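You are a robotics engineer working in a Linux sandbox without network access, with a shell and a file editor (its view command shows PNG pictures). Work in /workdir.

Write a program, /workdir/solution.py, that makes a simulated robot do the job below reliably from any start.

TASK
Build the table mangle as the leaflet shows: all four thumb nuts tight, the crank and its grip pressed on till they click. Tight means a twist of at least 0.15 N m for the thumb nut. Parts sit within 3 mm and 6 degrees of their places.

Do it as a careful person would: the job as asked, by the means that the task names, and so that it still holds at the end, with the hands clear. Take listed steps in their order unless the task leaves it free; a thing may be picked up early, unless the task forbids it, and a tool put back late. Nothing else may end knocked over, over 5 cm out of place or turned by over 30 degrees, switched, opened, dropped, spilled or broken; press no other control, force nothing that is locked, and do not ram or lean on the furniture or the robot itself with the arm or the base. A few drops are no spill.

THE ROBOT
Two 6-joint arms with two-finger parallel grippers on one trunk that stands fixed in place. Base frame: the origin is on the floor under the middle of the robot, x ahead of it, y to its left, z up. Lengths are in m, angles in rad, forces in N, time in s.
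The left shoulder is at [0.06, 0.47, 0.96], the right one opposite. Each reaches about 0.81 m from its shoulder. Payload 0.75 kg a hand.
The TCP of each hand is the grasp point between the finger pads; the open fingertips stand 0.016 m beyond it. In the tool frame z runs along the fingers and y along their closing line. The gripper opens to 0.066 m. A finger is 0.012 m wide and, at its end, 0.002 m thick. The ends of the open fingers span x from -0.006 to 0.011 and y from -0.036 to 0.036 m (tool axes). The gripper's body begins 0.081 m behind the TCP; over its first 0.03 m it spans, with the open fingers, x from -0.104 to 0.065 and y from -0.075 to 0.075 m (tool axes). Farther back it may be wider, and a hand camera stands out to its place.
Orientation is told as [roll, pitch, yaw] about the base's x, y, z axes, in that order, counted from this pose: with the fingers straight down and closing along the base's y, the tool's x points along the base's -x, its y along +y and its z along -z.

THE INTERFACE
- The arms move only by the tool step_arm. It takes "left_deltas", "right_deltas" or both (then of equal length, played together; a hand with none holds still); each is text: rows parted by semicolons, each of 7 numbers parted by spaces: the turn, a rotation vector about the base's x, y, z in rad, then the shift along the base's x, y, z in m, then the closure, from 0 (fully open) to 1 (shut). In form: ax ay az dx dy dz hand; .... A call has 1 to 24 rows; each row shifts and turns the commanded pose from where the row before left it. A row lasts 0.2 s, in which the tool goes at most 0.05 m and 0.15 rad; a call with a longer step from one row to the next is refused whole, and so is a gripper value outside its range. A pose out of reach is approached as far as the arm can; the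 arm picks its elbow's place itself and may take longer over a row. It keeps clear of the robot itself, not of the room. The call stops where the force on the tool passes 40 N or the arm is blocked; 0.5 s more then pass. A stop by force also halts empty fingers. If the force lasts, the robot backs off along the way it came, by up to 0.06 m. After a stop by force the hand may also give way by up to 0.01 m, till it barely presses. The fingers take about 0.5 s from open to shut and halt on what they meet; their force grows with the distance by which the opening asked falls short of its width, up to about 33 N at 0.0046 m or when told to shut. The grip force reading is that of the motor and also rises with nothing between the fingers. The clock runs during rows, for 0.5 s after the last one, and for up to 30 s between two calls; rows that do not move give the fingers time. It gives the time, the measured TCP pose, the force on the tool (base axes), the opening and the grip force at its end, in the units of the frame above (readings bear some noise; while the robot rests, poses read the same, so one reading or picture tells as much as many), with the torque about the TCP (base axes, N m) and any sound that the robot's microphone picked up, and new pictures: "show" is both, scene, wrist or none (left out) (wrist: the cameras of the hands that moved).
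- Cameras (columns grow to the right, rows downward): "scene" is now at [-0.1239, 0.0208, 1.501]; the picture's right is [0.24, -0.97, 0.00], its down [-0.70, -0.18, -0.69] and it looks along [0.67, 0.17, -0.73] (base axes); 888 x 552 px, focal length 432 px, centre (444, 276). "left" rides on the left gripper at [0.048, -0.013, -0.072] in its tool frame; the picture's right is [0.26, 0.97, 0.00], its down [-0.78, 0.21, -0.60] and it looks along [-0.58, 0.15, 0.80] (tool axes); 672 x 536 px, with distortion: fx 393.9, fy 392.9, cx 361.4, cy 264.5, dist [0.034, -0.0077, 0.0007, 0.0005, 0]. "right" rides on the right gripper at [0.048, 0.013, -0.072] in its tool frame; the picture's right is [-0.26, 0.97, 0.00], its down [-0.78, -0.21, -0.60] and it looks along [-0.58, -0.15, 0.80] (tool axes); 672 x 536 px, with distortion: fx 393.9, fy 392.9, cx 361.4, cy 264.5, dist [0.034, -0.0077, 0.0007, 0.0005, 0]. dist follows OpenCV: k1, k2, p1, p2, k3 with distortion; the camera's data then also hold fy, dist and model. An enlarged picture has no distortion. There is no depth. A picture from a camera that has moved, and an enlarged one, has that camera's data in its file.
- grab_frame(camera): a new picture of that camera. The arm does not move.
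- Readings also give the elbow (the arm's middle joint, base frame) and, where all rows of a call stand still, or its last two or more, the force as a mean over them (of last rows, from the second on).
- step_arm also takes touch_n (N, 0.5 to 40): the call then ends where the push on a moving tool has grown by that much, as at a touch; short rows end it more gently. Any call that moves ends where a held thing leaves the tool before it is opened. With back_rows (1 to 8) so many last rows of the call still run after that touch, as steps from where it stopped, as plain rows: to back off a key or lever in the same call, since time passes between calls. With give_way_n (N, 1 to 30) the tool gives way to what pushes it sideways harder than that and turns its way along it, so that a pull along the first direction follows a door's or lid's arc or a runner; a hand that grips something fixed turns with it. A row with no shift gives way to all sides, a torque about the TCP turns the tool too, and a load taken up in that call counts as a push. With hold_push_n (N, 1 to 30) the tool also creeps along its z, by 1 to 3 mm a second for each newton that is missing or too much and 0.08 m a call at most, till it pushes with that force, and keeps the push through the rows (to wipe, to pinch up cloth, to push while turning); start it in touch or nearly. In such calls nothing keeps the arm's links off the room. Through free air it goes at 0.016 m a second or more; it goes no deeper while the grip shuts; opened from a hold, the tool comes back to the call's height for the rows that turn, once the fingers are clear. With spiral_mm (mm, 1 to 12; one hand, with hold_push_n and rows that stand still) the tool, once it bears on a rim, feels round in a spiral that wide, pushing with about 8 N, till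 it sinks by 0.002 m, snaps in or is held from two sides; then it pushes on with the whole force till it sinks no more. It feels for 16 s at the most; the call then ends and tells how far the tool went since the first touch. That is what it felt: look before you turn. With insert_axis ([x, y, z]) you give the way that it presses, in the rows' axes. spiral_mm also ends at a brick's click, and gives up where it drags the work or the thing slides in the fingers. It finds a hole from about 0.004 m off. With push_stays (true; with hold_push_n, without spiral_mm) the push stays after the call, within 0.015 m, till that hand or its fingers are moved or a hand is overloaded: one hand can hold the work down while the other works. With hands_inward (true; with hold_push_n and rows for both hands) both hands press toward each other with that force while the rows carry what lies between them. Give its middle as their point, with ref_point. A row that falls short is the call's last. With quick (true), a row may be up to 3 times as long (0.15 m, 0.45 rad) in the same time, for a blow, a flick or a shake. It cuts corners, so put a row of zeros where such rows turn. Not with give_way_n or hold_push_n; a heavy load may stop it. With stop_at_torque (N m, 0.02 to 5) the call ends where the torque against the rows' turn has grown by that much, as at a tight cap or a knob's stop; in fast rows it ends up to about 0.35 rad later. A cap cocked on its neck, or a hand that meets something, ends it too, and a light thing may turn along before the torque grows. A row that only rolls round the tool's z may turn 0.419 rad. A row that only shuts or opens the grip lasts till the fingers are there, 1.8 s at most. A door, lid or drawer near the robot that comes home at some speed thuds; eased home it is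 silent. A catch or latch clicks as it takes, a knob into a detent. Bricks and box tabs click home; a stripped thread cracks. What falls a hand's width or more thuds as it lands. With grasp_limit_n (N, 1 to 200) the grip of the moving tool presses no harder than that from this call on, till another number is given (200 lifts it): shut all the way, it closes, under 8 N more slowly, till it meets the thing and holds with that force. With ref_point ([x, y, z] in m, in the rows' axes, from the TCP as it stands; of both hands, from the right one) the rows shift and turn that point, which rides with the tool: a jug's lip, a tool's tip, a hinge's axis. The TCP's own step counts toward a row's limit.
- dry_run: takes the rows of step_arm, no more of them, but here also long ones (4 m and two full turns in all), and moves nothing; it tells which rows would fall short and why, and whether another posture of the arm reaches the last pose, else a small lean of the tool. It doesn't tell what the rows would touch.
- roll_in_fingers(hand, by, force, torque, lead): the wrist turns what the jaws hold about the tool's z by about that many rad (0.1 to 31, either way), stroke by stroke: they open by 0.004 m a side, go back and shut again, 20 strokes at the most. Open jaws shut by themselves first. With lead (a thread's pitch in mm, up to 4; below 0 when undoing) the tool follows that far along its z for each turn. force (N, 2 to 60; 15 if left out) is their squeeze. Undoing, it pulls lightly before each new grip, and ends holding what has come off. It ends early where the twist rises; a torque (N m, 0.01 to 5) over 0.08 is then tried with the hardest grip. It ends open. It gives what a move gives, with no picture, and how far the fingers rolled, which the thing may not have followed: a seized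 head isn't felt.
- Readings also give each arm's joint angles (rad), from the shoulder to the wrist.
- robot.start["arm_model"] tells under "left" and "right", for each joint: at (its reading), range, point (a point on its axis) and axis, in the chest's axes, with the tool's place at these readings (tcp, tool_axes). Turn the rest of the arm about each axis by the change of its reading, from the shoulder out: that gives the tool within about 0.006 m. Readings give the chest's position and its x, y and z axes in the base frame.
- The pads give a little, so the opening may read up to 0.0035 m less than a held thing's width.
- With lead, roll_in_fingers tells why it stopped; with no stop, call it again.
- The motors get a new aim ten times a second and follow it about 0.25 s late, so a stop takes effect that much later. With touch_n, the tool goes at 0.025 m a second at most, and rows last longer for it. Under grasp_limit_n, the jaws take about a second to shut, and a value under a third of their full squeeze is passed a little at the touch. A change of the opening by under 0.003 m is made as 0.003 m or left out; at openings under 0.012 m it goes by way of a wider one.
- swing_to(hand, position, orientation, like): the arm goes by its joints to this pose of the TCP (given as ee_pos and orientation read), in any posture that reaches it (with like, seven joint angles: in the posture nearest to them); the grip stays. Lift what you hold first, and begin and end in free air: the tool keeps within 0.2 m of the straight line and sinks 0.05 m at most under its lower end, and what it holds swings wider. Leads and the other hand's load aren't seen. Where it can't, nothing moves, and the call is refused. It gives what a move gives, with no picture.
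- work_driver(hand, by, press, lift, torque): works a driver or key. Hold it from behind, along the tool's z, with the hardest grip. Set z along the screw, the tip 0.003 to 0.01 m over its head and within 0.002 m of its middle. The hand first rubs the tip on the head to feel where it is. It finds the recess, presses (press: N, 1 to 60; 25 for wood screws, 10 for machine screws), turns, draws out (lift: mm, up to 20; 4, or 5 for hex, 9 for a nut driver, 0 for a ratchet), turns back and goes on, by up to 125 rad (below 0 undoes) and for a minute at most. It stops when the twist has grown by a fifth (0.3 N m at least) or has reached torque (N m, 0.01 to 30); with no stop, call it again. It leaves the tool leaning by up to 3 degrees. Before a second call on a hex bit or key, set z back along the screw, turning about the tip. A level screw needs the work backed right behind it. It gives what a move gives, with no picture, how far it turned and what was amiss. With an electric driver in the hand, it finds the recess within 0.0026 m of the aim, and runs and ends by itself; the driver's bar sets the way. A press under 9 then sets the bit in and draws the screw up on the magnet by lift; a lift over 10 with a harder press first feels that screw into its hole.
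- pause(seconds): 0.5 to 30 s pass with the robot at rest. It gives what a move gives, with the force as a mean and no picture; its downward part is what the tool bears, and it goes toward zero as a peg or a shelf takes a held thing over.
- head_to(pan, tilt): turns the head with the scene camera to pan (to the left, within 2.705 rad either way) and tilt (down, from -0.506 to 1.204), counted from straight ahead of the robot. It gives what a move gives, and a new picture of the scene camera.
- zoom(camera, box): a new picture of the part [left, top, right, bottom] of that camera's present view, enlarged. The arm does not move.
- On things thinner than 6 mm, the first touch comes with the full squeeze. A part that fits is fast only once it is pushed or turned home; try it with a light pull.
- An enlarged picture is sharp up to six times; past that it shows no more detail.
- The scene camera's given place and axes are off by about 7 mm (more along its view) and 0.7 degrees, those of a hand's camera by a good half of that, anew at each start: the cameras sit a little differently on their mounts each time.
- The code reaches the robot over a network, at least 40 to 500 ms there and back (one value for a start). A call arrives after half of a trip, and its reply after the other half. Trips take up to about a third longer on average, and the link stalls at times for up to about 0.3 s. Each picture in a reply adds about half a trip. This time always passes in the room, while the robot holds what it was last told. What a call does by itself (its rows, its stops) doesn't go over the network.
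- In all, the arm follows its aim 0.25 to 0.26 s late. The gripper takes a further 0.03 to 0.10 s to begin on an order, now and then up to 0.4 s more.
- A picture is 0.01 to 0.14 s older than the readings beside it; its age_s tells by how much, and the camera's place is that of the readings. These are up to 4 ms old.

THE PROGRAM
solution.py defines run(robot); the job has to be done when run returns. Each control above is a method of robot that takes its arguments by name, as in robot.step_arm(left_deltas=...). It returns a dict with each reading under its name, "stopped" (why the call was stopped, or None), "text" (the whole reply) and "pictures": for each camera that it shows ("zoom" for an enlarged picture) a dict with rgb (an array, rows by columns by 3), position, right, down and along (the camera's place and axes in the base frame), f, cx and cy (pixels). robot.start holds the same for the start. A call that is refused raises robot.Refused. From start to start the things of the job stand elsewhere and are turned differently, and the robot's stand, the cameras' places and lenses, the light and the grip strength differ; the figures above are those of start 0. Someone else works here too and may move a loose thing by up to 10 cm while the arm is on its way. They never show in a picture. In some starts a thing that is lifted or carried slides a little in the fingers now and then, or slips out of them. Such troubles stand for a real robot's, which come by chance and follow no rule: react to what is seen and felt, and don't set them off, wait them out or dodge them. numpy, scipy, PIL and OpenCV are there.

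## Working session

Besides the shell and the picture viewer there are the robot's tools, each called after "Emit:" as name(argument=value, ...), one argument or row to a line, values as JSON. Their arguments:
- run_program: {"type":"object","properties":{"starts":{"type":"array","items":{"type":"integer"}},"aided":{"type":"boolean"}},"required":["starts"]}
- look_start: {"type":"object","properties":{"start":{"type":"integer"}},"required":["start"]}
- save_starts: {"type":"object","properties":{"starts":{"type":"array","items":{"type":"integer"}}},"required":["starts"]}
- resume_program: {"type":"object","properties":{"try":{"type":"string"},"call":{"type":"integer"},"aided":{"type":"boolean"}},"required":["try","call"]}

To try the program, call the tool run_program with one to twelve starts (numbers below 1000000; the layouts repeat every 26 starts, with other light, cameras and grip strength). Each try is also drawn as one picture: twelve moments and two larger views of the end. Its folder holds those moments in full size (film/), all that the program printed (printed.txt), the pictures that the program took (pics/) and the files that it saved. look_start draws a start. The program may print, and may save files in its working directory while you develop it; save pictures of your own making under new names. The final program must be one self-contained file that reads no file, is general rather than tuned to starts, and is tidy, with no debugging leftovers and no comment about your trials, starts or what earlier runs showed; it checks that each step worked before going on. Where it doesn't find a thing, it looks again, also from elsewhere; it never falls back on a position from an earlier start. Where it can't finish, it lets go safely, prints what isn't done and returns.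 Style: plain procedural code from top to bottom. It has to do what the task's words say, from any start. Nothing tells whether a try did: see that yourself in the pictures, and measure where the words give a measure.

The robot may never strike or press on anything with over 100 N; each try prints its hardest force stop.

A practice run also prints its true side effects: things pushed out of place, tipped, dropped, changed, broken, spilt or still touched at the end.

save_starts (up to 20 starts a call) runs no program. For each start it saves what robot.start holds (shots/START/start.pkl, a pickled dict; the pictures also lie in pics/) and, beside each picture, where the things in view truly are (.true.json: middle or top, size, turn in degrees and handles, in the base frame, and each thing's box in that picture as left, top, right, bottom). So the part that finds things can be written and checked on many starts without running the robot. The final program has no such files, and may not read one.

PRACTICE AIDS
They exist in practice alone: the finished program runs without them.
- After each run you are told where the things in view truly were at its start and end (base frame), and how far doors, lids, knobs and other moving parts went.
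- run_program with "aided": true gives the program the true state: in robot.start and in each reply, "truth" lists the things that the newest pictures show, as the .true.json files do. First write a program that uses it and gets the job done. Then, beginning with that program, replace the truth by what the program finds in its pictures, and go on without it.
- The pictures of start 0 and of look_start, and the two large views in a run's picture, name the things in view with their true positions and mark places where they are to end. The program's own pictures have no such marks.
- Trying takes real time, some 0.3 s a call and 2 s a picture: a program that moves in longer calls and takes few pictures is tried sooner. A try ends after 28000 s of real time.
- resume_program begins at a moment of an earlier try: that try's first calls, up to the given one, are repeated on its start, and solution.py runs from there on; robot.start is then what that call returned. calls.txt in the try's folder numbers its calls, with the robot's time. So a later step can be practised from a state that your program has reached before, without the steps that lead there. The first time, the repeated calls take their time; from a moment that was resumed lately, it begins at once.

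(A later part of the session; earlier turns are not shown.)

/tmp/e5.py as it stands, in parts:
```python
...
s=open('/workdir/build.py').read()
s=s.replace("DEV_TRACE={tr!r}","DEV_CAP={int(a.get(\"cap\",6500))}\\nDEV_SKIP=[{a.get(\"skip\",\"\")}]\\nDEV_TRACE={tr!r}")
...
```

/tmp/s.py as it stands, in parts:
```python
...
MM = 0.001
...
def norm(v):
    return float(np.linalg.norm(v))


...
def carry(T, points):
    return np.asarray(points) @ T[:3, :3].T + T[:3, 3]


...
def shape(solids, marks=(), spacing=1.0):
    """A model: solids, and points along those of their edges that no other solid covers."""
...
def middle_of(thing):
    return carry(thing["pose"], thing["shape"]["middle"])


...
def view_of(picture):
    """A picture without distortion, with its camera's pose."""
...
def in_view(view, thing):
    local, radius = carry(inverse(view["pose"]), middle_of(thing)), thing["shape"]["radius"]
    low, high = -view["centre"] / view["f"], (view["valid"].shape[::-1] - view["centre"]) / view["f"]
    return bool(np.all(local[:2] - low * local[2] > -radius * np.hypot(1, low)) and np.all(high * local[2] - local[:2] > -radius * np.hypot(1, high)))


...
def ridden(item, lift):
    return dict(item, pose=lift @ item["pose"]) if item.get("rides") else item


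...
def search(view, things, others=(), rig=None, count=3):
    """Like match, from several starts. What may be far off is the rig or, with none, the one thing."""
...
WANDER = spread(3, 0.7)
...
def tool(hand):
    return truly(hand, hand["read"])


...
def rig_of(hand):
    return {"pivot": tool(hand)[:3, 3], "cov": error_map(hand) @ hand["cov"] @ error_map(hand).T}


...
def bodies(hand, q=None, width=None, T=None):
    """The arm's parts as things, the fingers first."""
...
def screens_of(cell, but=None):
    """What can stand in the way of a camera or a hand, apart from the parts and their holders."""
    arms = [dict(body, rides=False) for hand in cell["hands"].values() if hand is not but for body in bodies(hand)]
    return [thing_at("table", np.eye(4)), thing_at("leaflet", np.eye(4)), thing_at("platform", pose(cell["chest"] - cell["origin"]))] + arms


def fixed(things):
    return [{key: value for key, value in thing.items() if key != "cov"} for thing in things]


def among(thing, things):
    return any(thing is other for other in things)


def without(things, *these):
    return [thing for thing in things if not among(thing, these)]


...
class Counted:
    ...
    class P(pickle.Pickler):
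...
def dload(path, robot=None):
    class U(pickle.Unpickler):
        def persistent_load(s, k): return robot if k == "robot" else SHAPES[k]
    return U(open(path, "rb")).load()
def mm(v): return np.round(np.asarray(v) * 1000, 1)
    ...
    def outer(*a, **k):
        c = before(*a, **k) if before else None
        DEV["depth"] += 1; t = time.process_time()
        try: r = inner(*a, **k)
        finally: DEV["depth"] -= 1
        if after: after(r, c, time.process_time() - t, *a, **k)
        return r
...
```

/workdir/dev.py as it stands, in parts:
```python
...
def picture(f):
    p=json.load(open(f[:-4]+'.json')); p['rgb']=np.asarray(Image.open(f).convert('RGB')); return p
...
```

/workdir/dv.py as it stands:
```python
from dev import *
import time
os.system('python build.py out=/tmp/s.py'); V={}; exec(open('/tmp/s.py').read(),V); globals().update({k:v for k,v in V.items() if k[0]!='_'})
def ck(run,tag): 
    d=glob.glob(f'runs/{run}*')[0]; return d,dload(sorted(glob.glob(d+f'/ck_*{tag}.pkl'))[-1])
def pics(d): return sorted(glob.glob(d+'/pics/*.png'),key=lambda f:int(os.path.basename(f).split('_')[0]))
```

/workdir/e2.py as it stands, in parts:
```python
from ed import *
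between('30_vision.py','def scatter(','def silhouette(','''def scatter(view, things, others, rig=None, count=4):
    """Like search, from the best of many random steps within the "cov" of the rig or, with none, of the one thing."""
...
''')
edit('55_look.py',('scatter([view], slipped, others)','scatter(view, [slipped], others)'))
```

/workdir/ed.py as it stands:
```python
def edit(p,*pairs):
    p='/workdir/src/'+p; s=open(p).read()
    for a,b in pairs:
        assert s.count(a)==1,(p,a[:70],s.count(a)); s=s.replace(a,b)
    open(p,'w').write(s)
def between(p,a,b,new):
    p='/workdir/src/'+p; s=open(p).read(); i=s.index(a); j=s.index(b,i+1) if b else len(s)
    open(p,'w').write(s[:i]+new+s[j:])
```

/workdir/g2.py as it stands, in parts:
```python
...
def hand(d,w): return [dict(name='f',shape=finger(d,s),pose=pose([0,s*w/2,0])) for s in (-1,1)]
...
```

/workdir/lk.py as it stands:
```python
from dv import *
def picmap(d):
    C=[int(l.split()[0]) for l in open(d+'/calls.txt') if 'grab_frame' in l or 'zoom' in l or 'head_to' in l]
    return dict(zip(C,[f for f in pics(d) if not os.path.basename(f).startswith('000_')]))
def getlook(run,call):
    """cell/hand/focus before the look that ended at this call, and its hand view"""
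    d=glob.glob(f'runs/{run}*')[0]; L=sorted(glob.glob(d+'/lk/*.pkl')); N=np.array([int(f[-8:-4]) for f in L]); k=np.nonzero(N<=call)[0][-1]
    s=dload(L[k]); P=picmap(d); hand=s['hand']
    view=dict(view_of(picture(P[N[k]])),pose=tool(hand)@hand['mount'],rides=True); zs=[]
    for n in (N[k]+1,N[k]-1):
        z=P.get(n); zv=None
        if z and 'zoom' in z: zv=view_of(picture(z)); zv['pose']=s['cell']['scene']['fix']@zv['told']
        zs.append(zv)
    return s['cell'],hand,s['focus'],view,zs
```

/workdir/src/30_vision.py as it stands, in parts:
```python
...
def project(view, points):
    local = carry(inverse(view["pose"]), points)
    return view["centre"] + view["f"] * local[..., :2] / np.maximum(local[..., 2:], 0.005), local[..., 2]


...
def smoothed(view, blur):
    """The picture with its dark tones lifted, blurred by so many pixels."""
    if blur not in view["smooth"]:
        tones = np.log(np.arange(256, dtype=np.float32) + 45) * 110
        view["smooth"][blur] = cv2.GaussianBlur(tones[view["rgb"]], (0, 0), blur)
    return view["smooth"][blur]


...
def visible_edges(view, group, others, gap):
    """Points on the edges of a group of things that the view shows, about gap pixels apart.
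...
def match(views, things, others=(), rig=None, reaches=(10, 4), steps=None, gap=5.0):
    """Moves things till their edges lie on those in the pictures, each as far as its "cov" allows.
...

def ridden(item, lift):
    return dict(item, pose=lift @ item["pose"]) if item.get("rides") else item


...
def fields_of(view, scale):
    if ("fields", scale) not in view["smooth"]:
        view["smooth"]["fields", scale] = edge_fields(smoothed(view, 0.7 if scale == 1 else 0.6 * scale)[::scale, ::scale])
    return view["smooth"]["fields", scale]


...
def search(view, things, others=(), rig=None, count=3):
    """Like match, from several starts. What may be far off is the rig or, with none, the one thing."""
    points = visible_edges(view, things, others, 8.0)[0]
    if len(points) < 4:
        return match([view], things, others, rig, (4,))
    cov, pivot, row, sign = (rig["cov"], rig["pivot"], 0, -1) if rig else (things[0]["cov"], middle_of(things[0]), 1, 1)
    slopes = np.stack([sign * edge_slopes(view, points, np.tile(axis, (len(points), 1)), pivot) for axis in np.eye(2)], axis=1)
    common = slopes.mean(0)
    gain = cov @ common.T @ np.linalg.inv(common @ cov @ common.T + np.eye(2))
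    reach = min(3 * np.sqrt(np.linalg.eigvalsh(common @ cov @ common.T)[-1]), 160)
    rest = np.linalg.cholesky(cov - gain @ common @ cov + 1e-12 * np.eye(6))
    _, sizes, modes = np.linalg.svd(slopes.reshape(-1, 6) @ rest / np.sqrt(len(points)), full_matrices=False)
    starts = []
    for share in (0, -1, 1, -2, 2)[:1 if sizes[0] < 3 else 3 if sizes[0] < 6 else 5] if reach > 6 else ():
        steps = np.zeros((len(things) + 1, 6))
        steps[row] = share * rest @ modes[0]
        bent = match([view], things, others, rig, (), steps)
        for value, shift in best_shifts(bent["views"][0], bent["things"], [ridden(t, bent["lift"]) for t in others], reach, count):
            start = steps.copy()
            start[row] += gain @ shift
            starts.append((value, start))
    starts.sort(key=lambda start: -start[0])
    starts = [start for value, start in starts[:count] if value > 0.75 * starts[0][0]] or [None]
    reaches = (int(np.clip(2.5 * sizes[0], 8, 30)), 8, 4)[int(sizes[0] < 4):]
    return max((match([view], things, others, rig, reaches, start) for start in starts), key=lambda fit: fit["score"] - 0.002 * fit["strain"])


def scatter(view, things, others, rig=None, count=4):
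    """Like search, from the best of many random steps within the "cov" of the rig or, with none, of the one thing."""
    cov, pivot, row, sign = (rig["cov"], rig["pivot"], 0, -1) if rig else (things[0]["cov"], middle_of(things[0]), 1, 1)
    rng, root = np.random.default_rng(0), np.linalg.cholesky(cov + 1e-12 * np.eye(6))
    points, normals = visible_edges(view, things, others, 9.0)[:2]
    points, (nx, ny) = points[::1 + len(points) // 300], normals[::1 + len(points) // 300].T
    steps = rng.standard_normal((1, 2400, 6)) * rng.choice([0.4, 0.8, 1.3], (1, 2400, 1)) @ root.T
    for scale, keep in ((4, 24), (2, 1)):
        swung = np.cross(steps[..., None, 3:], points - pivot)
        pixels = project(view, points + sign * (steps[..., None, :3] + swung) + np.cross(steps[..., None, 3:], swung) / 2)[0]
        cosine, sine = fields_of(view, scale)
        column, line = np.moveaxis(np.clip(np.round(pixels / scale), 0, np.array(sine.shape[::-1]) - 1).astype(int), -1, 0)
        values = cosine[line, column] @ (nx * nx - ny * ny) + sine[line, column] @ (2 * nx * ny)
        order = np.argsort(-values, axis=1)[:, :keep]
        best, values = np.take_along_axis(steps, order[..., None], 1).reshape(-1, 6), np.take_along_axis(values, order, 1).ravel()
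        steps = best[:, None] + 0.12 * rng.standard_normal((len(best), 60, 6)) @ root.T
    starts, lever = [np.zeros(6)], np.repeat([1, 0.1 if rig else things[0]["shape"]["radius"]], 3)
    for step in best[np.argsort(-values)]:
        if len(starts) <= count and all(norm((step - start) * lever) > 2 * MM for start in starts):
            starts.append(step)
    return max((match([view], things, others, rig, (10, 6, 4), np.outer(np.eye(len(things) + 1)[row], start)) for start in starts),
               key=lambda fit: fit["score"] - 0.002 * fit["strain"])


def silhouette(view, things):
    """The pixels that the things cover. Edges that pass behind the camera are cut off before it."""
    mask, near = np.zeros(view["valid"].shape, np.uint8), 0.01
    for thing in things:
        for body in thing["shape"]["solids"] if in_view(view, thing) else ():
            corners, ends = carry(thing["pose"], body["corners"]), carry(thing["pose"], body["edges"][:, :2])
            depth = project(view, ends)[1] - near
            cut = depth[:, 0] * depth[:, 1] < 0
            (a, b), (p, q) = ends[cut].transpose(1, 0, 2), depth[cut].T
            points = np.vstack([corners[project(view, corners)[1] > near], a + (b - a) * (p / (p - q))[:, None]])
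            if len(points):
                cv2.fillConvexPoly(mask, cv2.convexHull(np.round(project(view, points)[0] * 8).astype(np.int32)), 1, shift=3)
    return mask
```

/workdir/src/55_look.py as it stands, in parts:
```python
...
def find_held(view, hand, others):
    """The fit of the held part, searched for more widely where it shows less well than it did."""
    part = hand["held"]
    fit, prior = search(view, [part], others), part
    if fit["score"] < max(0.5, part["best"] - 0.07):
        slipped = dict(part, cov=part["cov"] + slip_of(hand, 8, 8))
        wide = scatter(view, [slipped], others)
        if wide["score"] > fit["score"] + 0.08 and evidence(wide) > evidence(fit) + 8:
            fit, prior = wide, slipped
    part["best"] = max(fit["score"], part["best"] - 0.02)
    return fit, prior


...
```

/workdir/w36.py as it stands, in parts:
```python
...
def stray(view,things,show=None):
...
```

View /workdir/pics/m2.png

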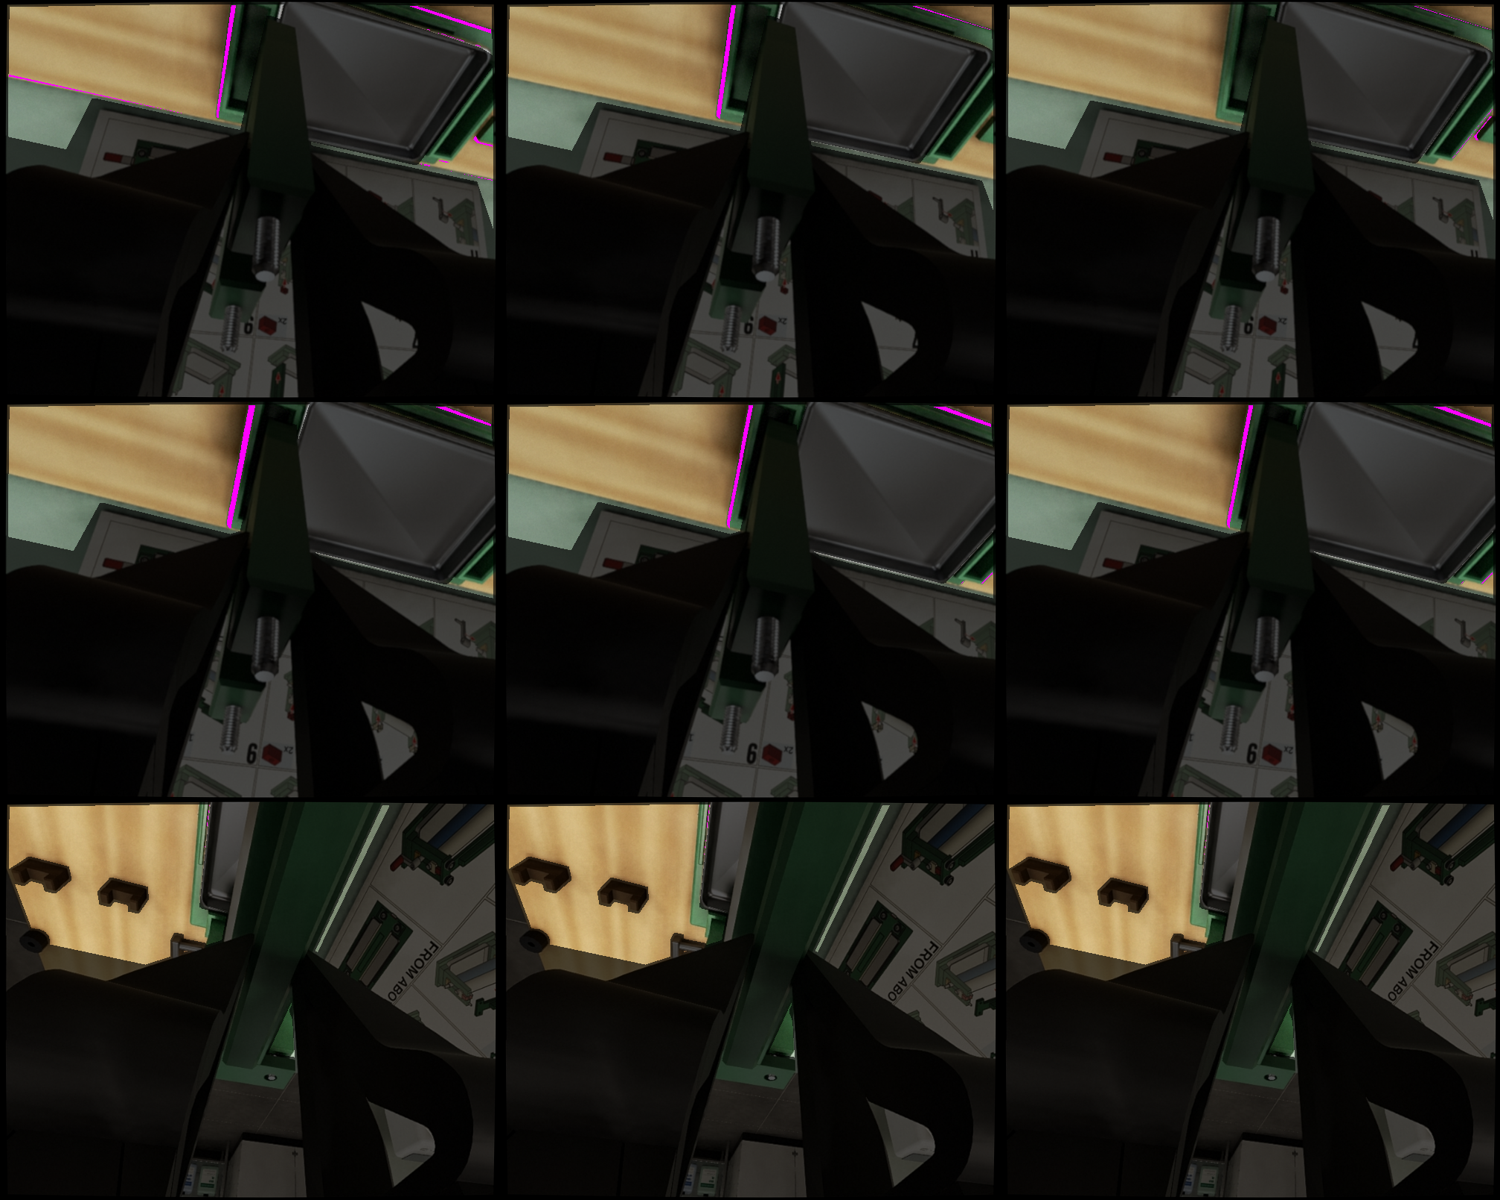

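```bash
cd /workdir && cat > w37.py <<'E'
from w36 import *
run=sys.argv[1]; every=int(sys.argv[2])
d=glob.glob(f'runs/{run}*')[0]; P=picmap(d); L=[f for f in sorted(glob.glob(d+'/lk/*.pkl'))][::every]; S=[]; out=[]
for f in L:
    n=int(f[-8:-4]); s=dload(f); cell,hand,focus=s['cell'],s['hand'],s['focus']
    if n not in P: continue
    view=dict(view_of(picture(P[n])),pose=tool(hand)@hand['mount'],rides=True); held=hand['held']; rig=rig_of(hand)
    screens = screens_of(cell, hand) + [dict(body, margin=0.6 * MM) for body in bodies(hand, T=tool(hand))[:2]]
    things = [thing for thing in cell["things"] if thing is held or among(thing, focus) or in_view(view, thing)]
    in_hand=fixed([held]) if held else []
    marks=fixed(without(things,held))
    fit=search(view,marks,screens+in_hand,rig)
    x=stray(fit['views'][0],marks+[ridden(t,fit['lift']) for t in screens+in_hand]); S.append(x)
    if x>300: out.append('%d%s:%d(%.2f,%s)'%(n,hand['side'][0],x,fit['score'],held['name'][:5] if held else ''))
print(run,len(S),np.percentile(S,[25,50,75,90,97]),' '.join(out))
E
(python w37.py 031_start174 1; python w37.py 031_start156 2) > /tmp/a.txt & (sleep 3; python w37.py 031_start181 1; python w37.py 030_start137 1) > /tmp/b.txt; wait; cat /tmp/a.txt /tmp/b.txt
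```

```text
031_start174 328 [   3.    67.   442.  1489.7 4401.6] 12r:705(0.60,) 15r:1704(0.62,) 19l:1318(0.70,) 24l:6667(0.68,) 34r:8188(0.58,) 97l:7947(0.71,) 100l:6164(0.75,) 103l:8260(0.74,) 108l:5725(0.76,frame) 110l:865(0.67,frame) 112l:651(0.64,frame) 120l:347(0.67,frame) 135l:979(0.68,) 139l:4352(0.73,) 142l:1621(0.76,) 145l:1921(0.75,) 153l:497(0.74,frame) 170l:787(0.68,) 196l:1697(0.69,lower) 201l:442(0.65,) 210l:512(0.64,) 216l:765(0.68,lower) 218l:947(0.70,lower) 220l:950(0.71,lower) 223l:1214(0.70,lower) 226l:3018(0.68,lower) 231l:1807(0.71,) 239l:2291(0.74,) 242l:3554(0.74,) 249l:309(0.61,drive) 255l:504(0.65,drive) 259l:927(0.69,drive) 280l:1732(0.66,) 289l:1466(0.62,) 293l:1809(0.65,) 296l:1671(0.65,) 300l:1660(0.63,top r) 306l:390(0.64,top r) 309l:487(0.65,top r) 315l:372(0.66,top r) 319l:1057(0.67,top r) 323l:458(0.67,top r) 329l:1675(0.70,) 337l:315(0.60,) 340l:780(0.71,) 342l:952(0.72,) 399l:317(0.71,upper) 402l:404(0.71,upper) 405l:1113(0.69,upper) 430r:326(0.65,buffe) 432r:332(0.64,buffe) 437r:387(0.64,buffe) 440r:428(0.63,buffe) 444r:655(0.65,buffe) 447r:617(0.65,buffe) 450r:804(0.59,buffe) 454r:914(0.61,buffe) 456r:824(0.64,buffe) 459r:678(0.65,buffe) 465r:725(0.66,buffe) 468r:1041(0.64,buffe) 472r:985(0.64,buffe) 482r:1058(0.54,) 485r:2189(0.55,) 489r:3533(0.54,) 492r:626(0.55,buffe) 496r:401(0.55,buffe) 515l:807(0.71,) 571l:4613(0.67,) 575l:5329(0.67,) 578l:5401(0.67,) 582l:2344(0.60,top b) 662l:565(0.61,) 853r:382(0.54,) 863r:3611(0.64,) 870r:439(0.56,thumb) 872r:336(0.57,thumb) 874r:339(0.56,thumb) 880r:316(0.56,thumb) 886r:322(0.57,thumb) 889r:312(0.59,thumb) 895r:442(0.60,) 964r:700(0.59,) 966r:697(0.61,) 969r:846(0.60,thumb) 972r:1652(0.66,thumb) 974r:1837(0.62,thumb) 976r:1584(0.62,thumb) 978r:1545(0.62,thumb) 981r:1417(0.60,thumb) 987r:511(0.57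,) 1091r:977(0.53,) 1123r:933(0.62,) 1136r:4207(0.55,grip) 1203r:357(0.41,grip) 1206r:336(0.44,grip) 1209r:318(0.47,grip) 1213r:366(0.41,grip) 1266r:785(0.45,grip) 1279r:319(0.55,) 1282r:19124(0.63,) 1297r:1308(0.57,grip) 1300r:1152(0.58,grip) 1307r:1322(0.59,grip) 1462r:687(0.47,) 1465r:904(0.42,) 1480r:813(0.52,)
031_start156 278 [   0.     9.5  106.8  487.3 1456.1] 10r:330(0.67,) 15r:725(0.64,) 225l:3355(0.60,) 234l:3948(0.63,) 326l:427(0.38,) 336l:624(0.38,) 373l:418(0.41,) 418l:530(0.54,) 485l:697(0.55,drive) 493l:713(0.47,drive) 503l:821(0.50,drive) 511l:814(0.50,drive) 523l:1124(0.51,drive) 538l:1781(0.60,) 546l:2013(0.58,) 556l:1443(0.60,top r) 562l:687(0.56,top r) 570l:711(0.58,top r) 578l:1462(0.54,top r) 586l:1856(0.54,top r) 600l:1643(0.53,top r) 611l:1278(0.52,top r) 623l:902(0.60,) 671l:350(0.70,) 680l:800(0.69,) 703l:716(0.57,upper) 712l:587(0.34,) 761r:400(0.59,) 849l:807(0.56,) 861l:316(0.52,top b) 899l:2279(0.53,) 906l:3605(0.56,) 1340l:434(0.50,) 1486r:1084(0.67,) 1803r:469(0.60,crank) 1863r:883(0.57,) 2552r:352(0.55,grip) 2857r:334(0.55,grip)
031_start181 326 [   1.    27.   178.8  734.5 1949.2] 12r:988(0.63,) 15r:977(0.66,) 21l:2432(0.64,) 24l:848(0.65,) 113l:1791(0.64,) 116l:4378(0.71,) 119l:3142(0.70,) 124l:2036(0.72,frame) 155l:1334(0.62,) 158l:461(0.66,) 162l:752(0.65,) 203l:323(0.68,lower) 213l:4838(0.67,lower) 218l:358(0.69,) 222l:1928(0.53,) 224l:1644(0.59,) 293l:305(0.68,drive) 306l:620(0.65,drive) 312l:1757(0.65,) 321l:1755(0.63,) 325l:2013(0.65,) 329l:2071(0.66,) 334l:1636(0.61,top r) 347l:738(0.64,top r) 364l:768(0.67,) 372l:618(0.64,) 413l:321(0.69,) 415l:605(0.71,) 427l:411(0.72,upper) 430l:963(0.71,upper) 435l:454(0.69,) 492l:666(0.66,) 494l:1180(0.70,) 499l:348(0.61,buffe) 512l:368(0.69,buffe) 515l:383(0.70,buffe) 518l:628(0.68,buffe)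 522l:695(0.69,buffe) 524l:606(0.68,buffe) 530l:578(0.66,buffe) 533l:724(0.69,buffe) 537l:731(0.68,buffe) 545l:1109(0.63,) 549l:989(0.58,) 557l:961(0.60,) 563l:944(0.57,top b) 610l:356(0.63,) 643l:682(0.60,) 790l:370(0.73,) 793l:1714(0.72,) 796l:3599(0.71,) 882r:343(0.58,) 907l:340(0.65,) 1015r:1703(0.54,) 1017r:4517(0.56,) 1034r:975(0.63,crank) 1139r:850(0.58,) 1314r:3453(0.60,grip)
030_start137 199 [   0.    99.   536.  1256.6 2497.9] 10r:860(0.56,) 12r:998(0.66,) 14r:486(0.62,) 20l:2459(0.60,) 23l:1040(0.62,) 94l:4757(0.69,) 97l:4018(0.69,) 99l:4099(0.69,) 101l:5123(0.65,) 106l:1947(0.70,frame) 129l:450(0.70,) 132l:654(0.70,) 135l:718(0.71,) 137l:561(0.70,) 166l:332(0.53,) 169l:327(0.55,) 172l:459(0.57,) 176l:705(0.56,) 180l:341(0.61,lower) 198l:770(0.64,lower) 207l:372(0.58,) 210l:477(0.61,) 217l:451(0.63,) 226l:469(0.61,lower) 228l:595(0.62,lower) 234l:618(0.62,lower) 240l:606(0.62,lower) 246l:511(0.63,lower) 252l:562(0.63,lower) 255l:777(0.64,lower) 258l:9274(0.59,lower) 263l:1951(0.63,) 267l:889(0.40,) 294l:381(0.59,drive) 297l:347(0.59,drive) 301l:679(0.59,drive) 305l:599(0.61,drive) 308l:601(0.63,drive) 312l:713(0.64,drive) 318l:1866(0.60,) 327l:1462(0.60,) 331l:1818(0.61,) 335l:1664(0.60,) 340l:1410(0.59,top r) 349l:354(0.62,top r) 356l:452(0.62,top r) 360l:1064(0.62,top r) 364l:410(0.69,top r) 370l:405(0.68,top r) 376l:866(0.61,) 385l:602(0.56,) 399l:354(0.65,upper) 482l:319(0.66,buffe) 484l:435(0.67,buffe) 486l:319(0.66,buffe) 509l:718(0.60,) 517r:777(0.72,) 519r:895(0.73,) 525r:1145(0.58,buffe) 527r:333(0.57,buffe) 571l:576(0.65,buffe) 574l:432(0.65,buffe) 577l:805(0.64,buffe) 581l:701(0.64,buffe) 589l:1239(0.64,) 593l:1391(0.61,) 598l:1327(0.63,) 605l:1618(0.59,top b) 691r:1122(0.49,) 723r:2249(0.39,) 726r:3108(0.47,) 728r:2189(0.47,) 730r:2143(0.48,)
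```

```bash
cd /workdir && cat > e3.py <<'E'
from ed import *
edit('30_vision.py',('''    return max((match([view], things, others, rig, (10, 6, 4), np.outer(np.eye(len(things) + 1)[row], start)) for start in starts),
               key=lambda fit: fit["score"] - 0.002 * fit["strain"])
''','''    return [match([view], things, others, rig, (10, 6, 4), np.outer(np.eye(len(things) + 1)[row], start)) for start in starts]
'''),('''    """Like search, from the best of many random steps within the "cov" of the rig or, with none, of the one thing."""''','''    """Matches from the best of many random steps within the "cov" of the rig or, with none, of the one thing."""'''),
('''    return max((match([view], things, others, rig, reaches, start) for start in starts), key=lambda fit: fit["score"] - 0.002 * fit["strain"])
''','''    return max((match([view], things, others, rig, reaches, start) for start in starts), key=merit)
'''),
('''def ridden(''','''def merit(fit):
    return fit["score"] - 0.002 * fit["strain"]


def ridden('''))
edit('55_look.py',('wide = scatter(view, [slipped], others)','wide = max(scatter(view, [slipped], others), key=merit)'))
E
python e3.py; cat > w38.py <<'E'
from w36 import *
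run=sys.argv[1]; a,b=int(sys.argv[2]),int(sys.argv[3]); least=float(sys.argv[4]); K=float(os.environ.get('K',4))
d=glob.glob(f'runs/{run}*')[0]; P=picmap(d); L=[f for f in sorted(glob.glob(d+'/lk/*.pkl')) if a<=int(f[-8:-4])<=b]; cnt=0; tt=0
for f in L:
    n=int(f[-8:-4]); s=dload(f); cell,hand,focus=s['cell'],s['hand'],s['focus']
    if n not in P: continue
    held=hand['held']; rig=rig_of(hand)
    if np.sqrt(rig['cov'][0,0])<least*MM: continue
    view=dict(view_of(picture(P[n])),pose=tool(hand)@hand['mount'],rides=True); cnt+=1
    screens = screens_of(cell, hand) + [dict(body, margin=0.6 * MM) for body in bodies(hand, T=tool(hand))[:2]]
    things = [thing for thing in cell["things"] if thing is held or among(thing, focus) or in_view(view, thing)]
    in_hand=fixed([held]) if held else []
    marks=fixed(without(things,held))
    t=time.process_time()
    fits=[search(view,marks,screens+in_hand,rig)]+scatter(view,marks,screens+in_hand,dict(rig,cov=rig['cov']+WANDER*K),count=8)
    for fit in fits:
        fit['stray']=stray(fit['views'][0],marks+[ridden(t,fit['lift']) for t in screens+in_hand])
        fit['v']=fit['score']-0.1*fit['stray']/(fit['counts'].sum()+100)
    tt+=time.process_time()-t
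    fit=fits[0]; best=max(fits,key=lambda f:f['v']-0.002*f['strain']); p=carry(tool(hand),np.array([0,0,0.06]))
    diff=carry(best['lift'],p)-carry(fit['lift'],p)
    if norm(diff)>1.3*MM: print(n,hand['side'][0],held and held['name'],'sd %.1f'%mm(np.sqrt(rig['cov'][0,0])),'%.2f/%d s%d -> %.2f/%d s%d'%(fit['score'],fit['counts'].sum(),fit['stray'],best['score'],best['counts'].sum(),best['stray']),'dv %.3f'%(best['v']-fit['v']),mm(diff),flush=True)
print(run,cnt,'t %.2f'%(tt/cnt))
E
(python w38.py 031_start170 100 200 0; python w38.py 031_start174 0 9999 1.8;python w38.py 030_start137 0 9999 1.8) > /tmp/a.txt & (sleep 3; python w38.py 031_start181 0 9999 1.8; python w38.py 031_start156 0 2000 1.8) > /tmp/b.txt; wait; cat /tmp/a.txt /tmp/b.txt
```

```text
110 l frame sd 3.2 0.43/710 s1659 -> 0.55/696 s169 dv 0.307 [0.3 5.3 1. ]
114 l frame sd 0.8 0.51/607 s1552 -> 0.57/620 s1192 dv 0.122 [0.4 1.  0.8]
139 l frame sd 0.6 0.54/650 s1662 -> 0.57/640 s1221 dv 0.084 [0.5 1.4 0.9]
160 l frame sd 0.6 0.49/557 s1536 -> 0.52/561 s1116 dv 0.094 [0.5 1.4 1. ]
166 l frame sd 0.8 0.48/617 s1453 -> 0.49/615 s1100 dv 0.057 [-0.3  1.1 -0.8]
181 l frame sd 1.1 0.50/494 s1103 -> 0.50/493 s1085 dv 0.007 [ 0.5 -0.9 -1.5]
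185 l frame sd 1.0 0.50/571 s1388 -> 0.47/632 s498 dv 0.103 [-1.4  3.3 -0.9]
197 l frame sd 0.7 0.54/654 s1578 -> 0.53/659 s627 dv 0.111 [-0.   2.9 -4.7]
031_start170 24 t 0.60
482 r None sd 3.2 0.54/564 s1058 -> 0.51/560 s698 dv 0.027 [ 0.3 -0.3  1.3]
662 l None sd 2.4 0.61/557 s565 -> 0.60/558 s422 dv 0.006 [-0.8  1.8  1.9]
031_start174 64 t 1.05
10 r None sd 11.7 0.56/1150 s860 -> 0.65/1102 s77 dv 0.153 [-0.2  3.7  1.2]
27 l None sd 3.8 0.39/511 s4 -> 0.50/520 s0 dv 0.115 [ 0.7  4.6 -0.9]
147 l frame sd 2.5 0.54/606 s98 -> 0.61/604 s0 dv 0.081 [-2.7  0.4  0.5]
267 l None sd 3.1 0.40/930 s889 -> 0.64/924 s246 dv 0.300 [-1.4 -1.1 -0.9]
723 r None sd 3.2 0.39/298 s2249 -> 0.50/305 s0 dv 0.677 [ 1.2 -0.9  0.6]
774 r None sd 3.1 0.59/299 s1 -> 0.65/303 s1 dv 0.063 [ 0.7  1.1 -0.2]
030_start137 44 t 0.97
10 r None sd 11.7 0.58/1078 s86 -> 0.69/1067 s69 dv 0.106 [ 2.1 -4.5  0.4]
12 r None sd 4.2 0.63/698 s988 -> 0.69/698 s972 dv 0.062 [ 1.2  0.6 -2. ]
1004 l None sd 3.1 0.17/93 s0 -> 0.23/142 s0 dv 0.059 [ 4.7 21.2  0.5]
1017 r None sd 2.7 0.56/652 s4517 -> 0.57/644 s4429 dv 0.016 [ 0.1 -0.9  1.9]
1314 r grip sd 2.6 0.60/317 s3453 -> 0.29/339 s230 dv 0.467 [-2.2  8.9  0.1]
1354 r None sd 3.0 0.51/162 s1 -> 0.60/174 s29 dv 0.077 [-0.7  7.   0.3]
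031_start181 75 t 0.96
51 r drip pan sd 2.4 0.73/138 s0 -> 0.74/137 s0 dv 0.005 [-0.  -1.1  0.7]
240 l frame sd 3.2 0.45/361 s165 -> 0.57/381 s0 dv 0.152 [-3.1 -0.5  5.2]
301 l frame sd 2.5 0.56/444 s0 -> 0.64/444 s0 dv 0.084 [-0.7  1.3  2.5]
326 l None sd 3.0 0.38/1633 s427 -> 0.51/1664 s103 dv 0.153 [-4.6 -1.5 -0. ]
373 l None sd 3.0 0.41/1641 s418 -> 0.53/1652 s538 dv 0.105 [-1.9 -4.1 -1.2]
386 l lower bearing sd 3.2 0.31/178 s0 -> 0.55/162 s0 dv 0.237 [-3.9 -1.4  5. ]
410 l None sd 3.1 0.39/1438 s2574 -> 0.55/1391 s108 dv 0.328 [-0.5  2.7  1.2]
432 l lower bearing sd 2.9 0.52/473 s215 -> 0.60/469 s215 dv 0.083 [0.6 0.1 1.4]
647 l upper bearing sd 3.1 0.57/618 s6 -> 0.57/618 s12 dv -0.001 [-1.   0.   1.2]
712 l None sd 3.0 0.34/583 s587 -> 0.65/589 s14 dv 0.394 [-6.3 -4.6  0.4]
866 l top bar sd 3.3 0.59/550 s21 -> 0.62/546 s21 dv 0.035 [-0.2  1.4 -0.8]
899 l None sd 3.2 0.53/651 s2279 -> 0.49/651 s526 dv 0.195 [-1.9 -0.3  0.1]
912 l thumb nut sd 2.8 0.48/166 s0 -> 0.54/166 s0 dv 0.062 [-0.7  1.8  1.2]
1357 l thumb nut sd 3.0 0.46/199 s0 -> 0.50/198 s0 dv 0.044 [ 1.9  0.1 -2.4]
1663 l None sd 3.1 0.48/373 s562 -> 0.60/375 s10 dv 0.231 [-0.1  0.1 -2.8]
1680 l thumb nut sd 2.5 0.48/890 s2 -> 0.49/886 s4 dv 0.007 [-0.8  0.3  1.3]
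1899 l None sd 3.1 0.56/547 s0 -> 0.59/540 s0 dv 0.034 [-0.1  3.2  0.3]
031_start156 83 t 1.05
```

```bash
cd /workdir && cat > e4.py <<'E'
from ed import *
between('30_vision.py','def scatter(','def silhouette(','''def scatter(view, things, others, rig=None, count=4):
    """Matches from the best of many random steps within the "cov" of the rig or, with none, of the one thing."""
    cov, pivot, row, sign = (rig["cov"], rig["pivot"], 0, -1) if rig else (things[0]["cov"], middle_of(things[0]), 1, 1)
    rng, root = np.random.default_rng(0), np.linalg.cholesky(cov + 1e-12 * np.eye(6))
    points, normals = visible_edges(view, things, others, 9.0)[:2]
    points, normals = points[::1 + len(points) // 300], normals[::1 + len(points) // 300]
    steps = rng.standard_normal((1, 2400, 6)) * rng.choice([0.4, 0.8, 1.3], (1, 2400, 1)) @ root.T
    for scale, keep in ((4, 24), (2, 1)):
        swung = np.cross(steps[..., None, 3:], points - pivot)
        pixels = project(view, points + sign * (steps[..., None, :3] + swung) + np.cross(steps[..., None, 3:], swung) / 2)[0]
        (nx, ny), (cosine, sine) = normals.T, fields_of(view, scale)
        column, line = np.moveaxis(np.clip(np.round(pixels / scale), 0, np.array(sine.shape[::-1]) - 1).astype(int), -1, 0)
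        values = cosine[line, column] @ (nx * nx - ny * ny) + sine[line, column] @ (2 * nx * ny)
        if rig:
            shown, due, _ = wood_of(view, things + others)
            sides = [due[tuple(np.clip(np.round(project(view, points)[0] + s * normals).astype(int), 0, np.array(due.shape[::-1]) - 1).T[::-1])] for s in (-2, 2)]
            shown = cv2.GaussianBlur(shown.astype(np.float32), (0, 0), 0.8 * scale)[::scale, ::scale]
            for slope, n in zip(np.gradient(shown), (ny, nx)):
                values += WOODGAIN * slope[line, column] @ (n * (sides[1].astype(int) - sides[0]))
        order = np.argsort(-values, axis=1)[:, :keep]
        best, values = np.take_along_axis(steps, order[..., None], 1).reshape(-1, 6), np.take_along_axis(values, order, 1).ravel()
        steps = best[:, None] + 0.12 * rng.standard_normal((len(best), 60, 6)) @ root.T
    starts, lever = [np.zeros(6)], np.repeat([1, 0.1 if rig else things[0]["shape"]["radius"]], 3)
    for step in best[np.argsort(-values)]:
        if len(starts) <= count and all(norm((step - start) * lever) > 2 * MM for start in starts):
            starts.append(step)
    return [match([view], things, others, rig, (10, 6, 4) if not rig else REACHES, np.outer(np.eye(len(things) + 1)[row], start)) for start in starts]

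WOODGAIN=3; REACHES=(7,4)

def wood_of(view, things):
    """Where the picture shows the board's wood, where it ought to, and where that can be told: beside the green things and on them."""
    board, table = (silhouette(view, [thing for thing in things if thing["name"] == name]) for name in ("board", "table"))
    green = [thing for thing in things if thing["name"] in ("base", "frame", "top bar") and not thing.get("rides")]
    rest = [thing for thing in things if thing["name"] not in ("board", "table") and not any(thing is other for other in green)]
    zone = table * view["valid"] > cv2.dilate(silhouette(view, rest), np.ones((5, 5), np.uint8))
    due, tones = board > silhouette(view, green), smoothed(view, 0.7)
    if min((zone & due).sum(), (zone & ~due).sum()) < 500:
        return due & False, due & False, zone
    red = tones[..., 0] - tones[..., 1]
    return red > 0.6 * np.median(red[zone & due]) + 0.4 * np.median(red[zone & ~due]), due, zone


''')
E
python e4.py; cat > w38.py <<'E'
from lk import *
import sys
def stray(view,things):
    shown,due,zone=wood_of(view,things)
    return int(cv2.erode((zone&(shown!=due)).astype(np.uint8),np.ones((3,3),np.uint8)).sum())
V['WOODGAIN']=float(os.environ.get('G',3)); V['REACHES']=eval(os.environ.get('R','(7,4)'))
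run=sys.argv[1]; a,b=int(sys.argv[2]),int(sys.argv[3]); least=float(sys.argv[4]); K=float(os.environ.get('K',4))
d=glob.glob(f'runs/{run}*')[0]; P=picmap(d); L=[f for f in sorted(glob.glob(d+'/lk/*.pkl')) if a<=int(f[-8:-4])<=b]; cnt=0; tt=0; S=[]
for f in L:
    n=int(f[-8:-4]); s=dload(f); cell,hand,focus=s['cell'],s['hand'],s['focus']
    if n not in P: continue
    held=hand['held']; rig=rig_of(hand)
    if np.sqrt(rig['cov'][0,0])<least*MM: continue
    view=dict(view_of(picture(P[n])),pose=tool(hand)@hand['mount'],rides=True); cnt+=1
    screens = screens_of(cell, hand) + [dict(body, margin=0.6 * MM) for body in bodies(hand, T=tool(hand))[:2]]
    things = [thing for thing in cell["things"] if thing is held or among(thing, focus) or in_view(view, thing)]
    in_hand=fixed([held]) if held else []
    marks=fixed(without(things,held))
    t=time.process_time()
    fits=[search(view,marks,screens+in_hand,rig)]+scatter(view,marks,screens+in_hand,dict(rig,cov=rig['cov']+WANDER*K),count=6)
    top=max(map(merit,fits))
    for fit in fits:
        fit['stray']=stray(fit['views'][0],marks+[ridden(t,fit['lift']) for t in screens+in_hand])
        fit['v']=merit(fit)-0.1*fit['stray']/(fit['counts'].sum()+100)
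    tt+=time.process_time()-t
    fit=fits[0]; best=max([f for f in fits if merit(f)>top-0.07],key=lambda f:f['v']); p=carry(tool(hand),np.array([0,0,0.06]))
    diff=carry(best['lift'],p)-carry(fit['lift'],p); S.append((round(best['score'],2),best['stray']))
    if norm(diff)>1.3*MM and len(sys.argv)<6: print(n,hand['side'][0],held and held['name'],'sd %.1f'%mm(np.sqrt(rig['cov'][0,0])),'%.2f/%d s%d -> %.2f/%d s%d'%(fit['score'],fit['counts'].sum(),fit['stray'],best['score'],best['counts'].sum(),best['stray']),'dv %.3f'%(best['v']-fit['v']),mm(diff),flush=True)
print(run,cnt,'t %.2f'%(tt/cnt),np.mean(S,0)*[100,1],[s[1] for s in S] if len(sys.argv)>5 else '')
E
for g in 0 3 8; do G=$g python w38.py 031_start170 108 200 0 q; done;  G=8 R="(4,4)" python w38.py 031_start170 108 200 0 q; G=8 K=9 python w38.py 031_start170 108 200 0 q
```

```text
031_start170 21 t 0.45 [  53.6 1258. ] [220, 1347, 1407, 1281, 1318, 1512, 1412, 1681, 1235, 1161, 1522, 1145, 1418, 1278, 1141, 1089, 838, 1482, 1498, 1499, 935]
031_start170 21 t 0.44 [ 52.9 377.4] [1, 78, 1306, 1208, 0, 280, 56, 1309, 47, 159, 265, 102, 1112, 141, 73, 949, 6, 599, 2, 214, 18]
031_start170 21 t 0.41 [54.8 34. ] [0, 0, 52, 0, 50, 0, 56, 42, 48, 0, 71, 102, 51, 52, 76, 32, 30, 8, 0, 25, 18]
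031_start170 21 t 0.40 [55.1 32.3] [0, 0, 48, 0, 0, 61, 56, 42, 44, 38, 77, 95, 51, 48, 39, 22, 6, 8, 0, 25, 19]
031_start170 21 t 0.42 [55.  25.6] [0, 0, 49, 56, 0, 58, 0, 0, 0, 105, 32, 94, 50, 3, 45, 9, 7, 10, 0, 1, 18]
```

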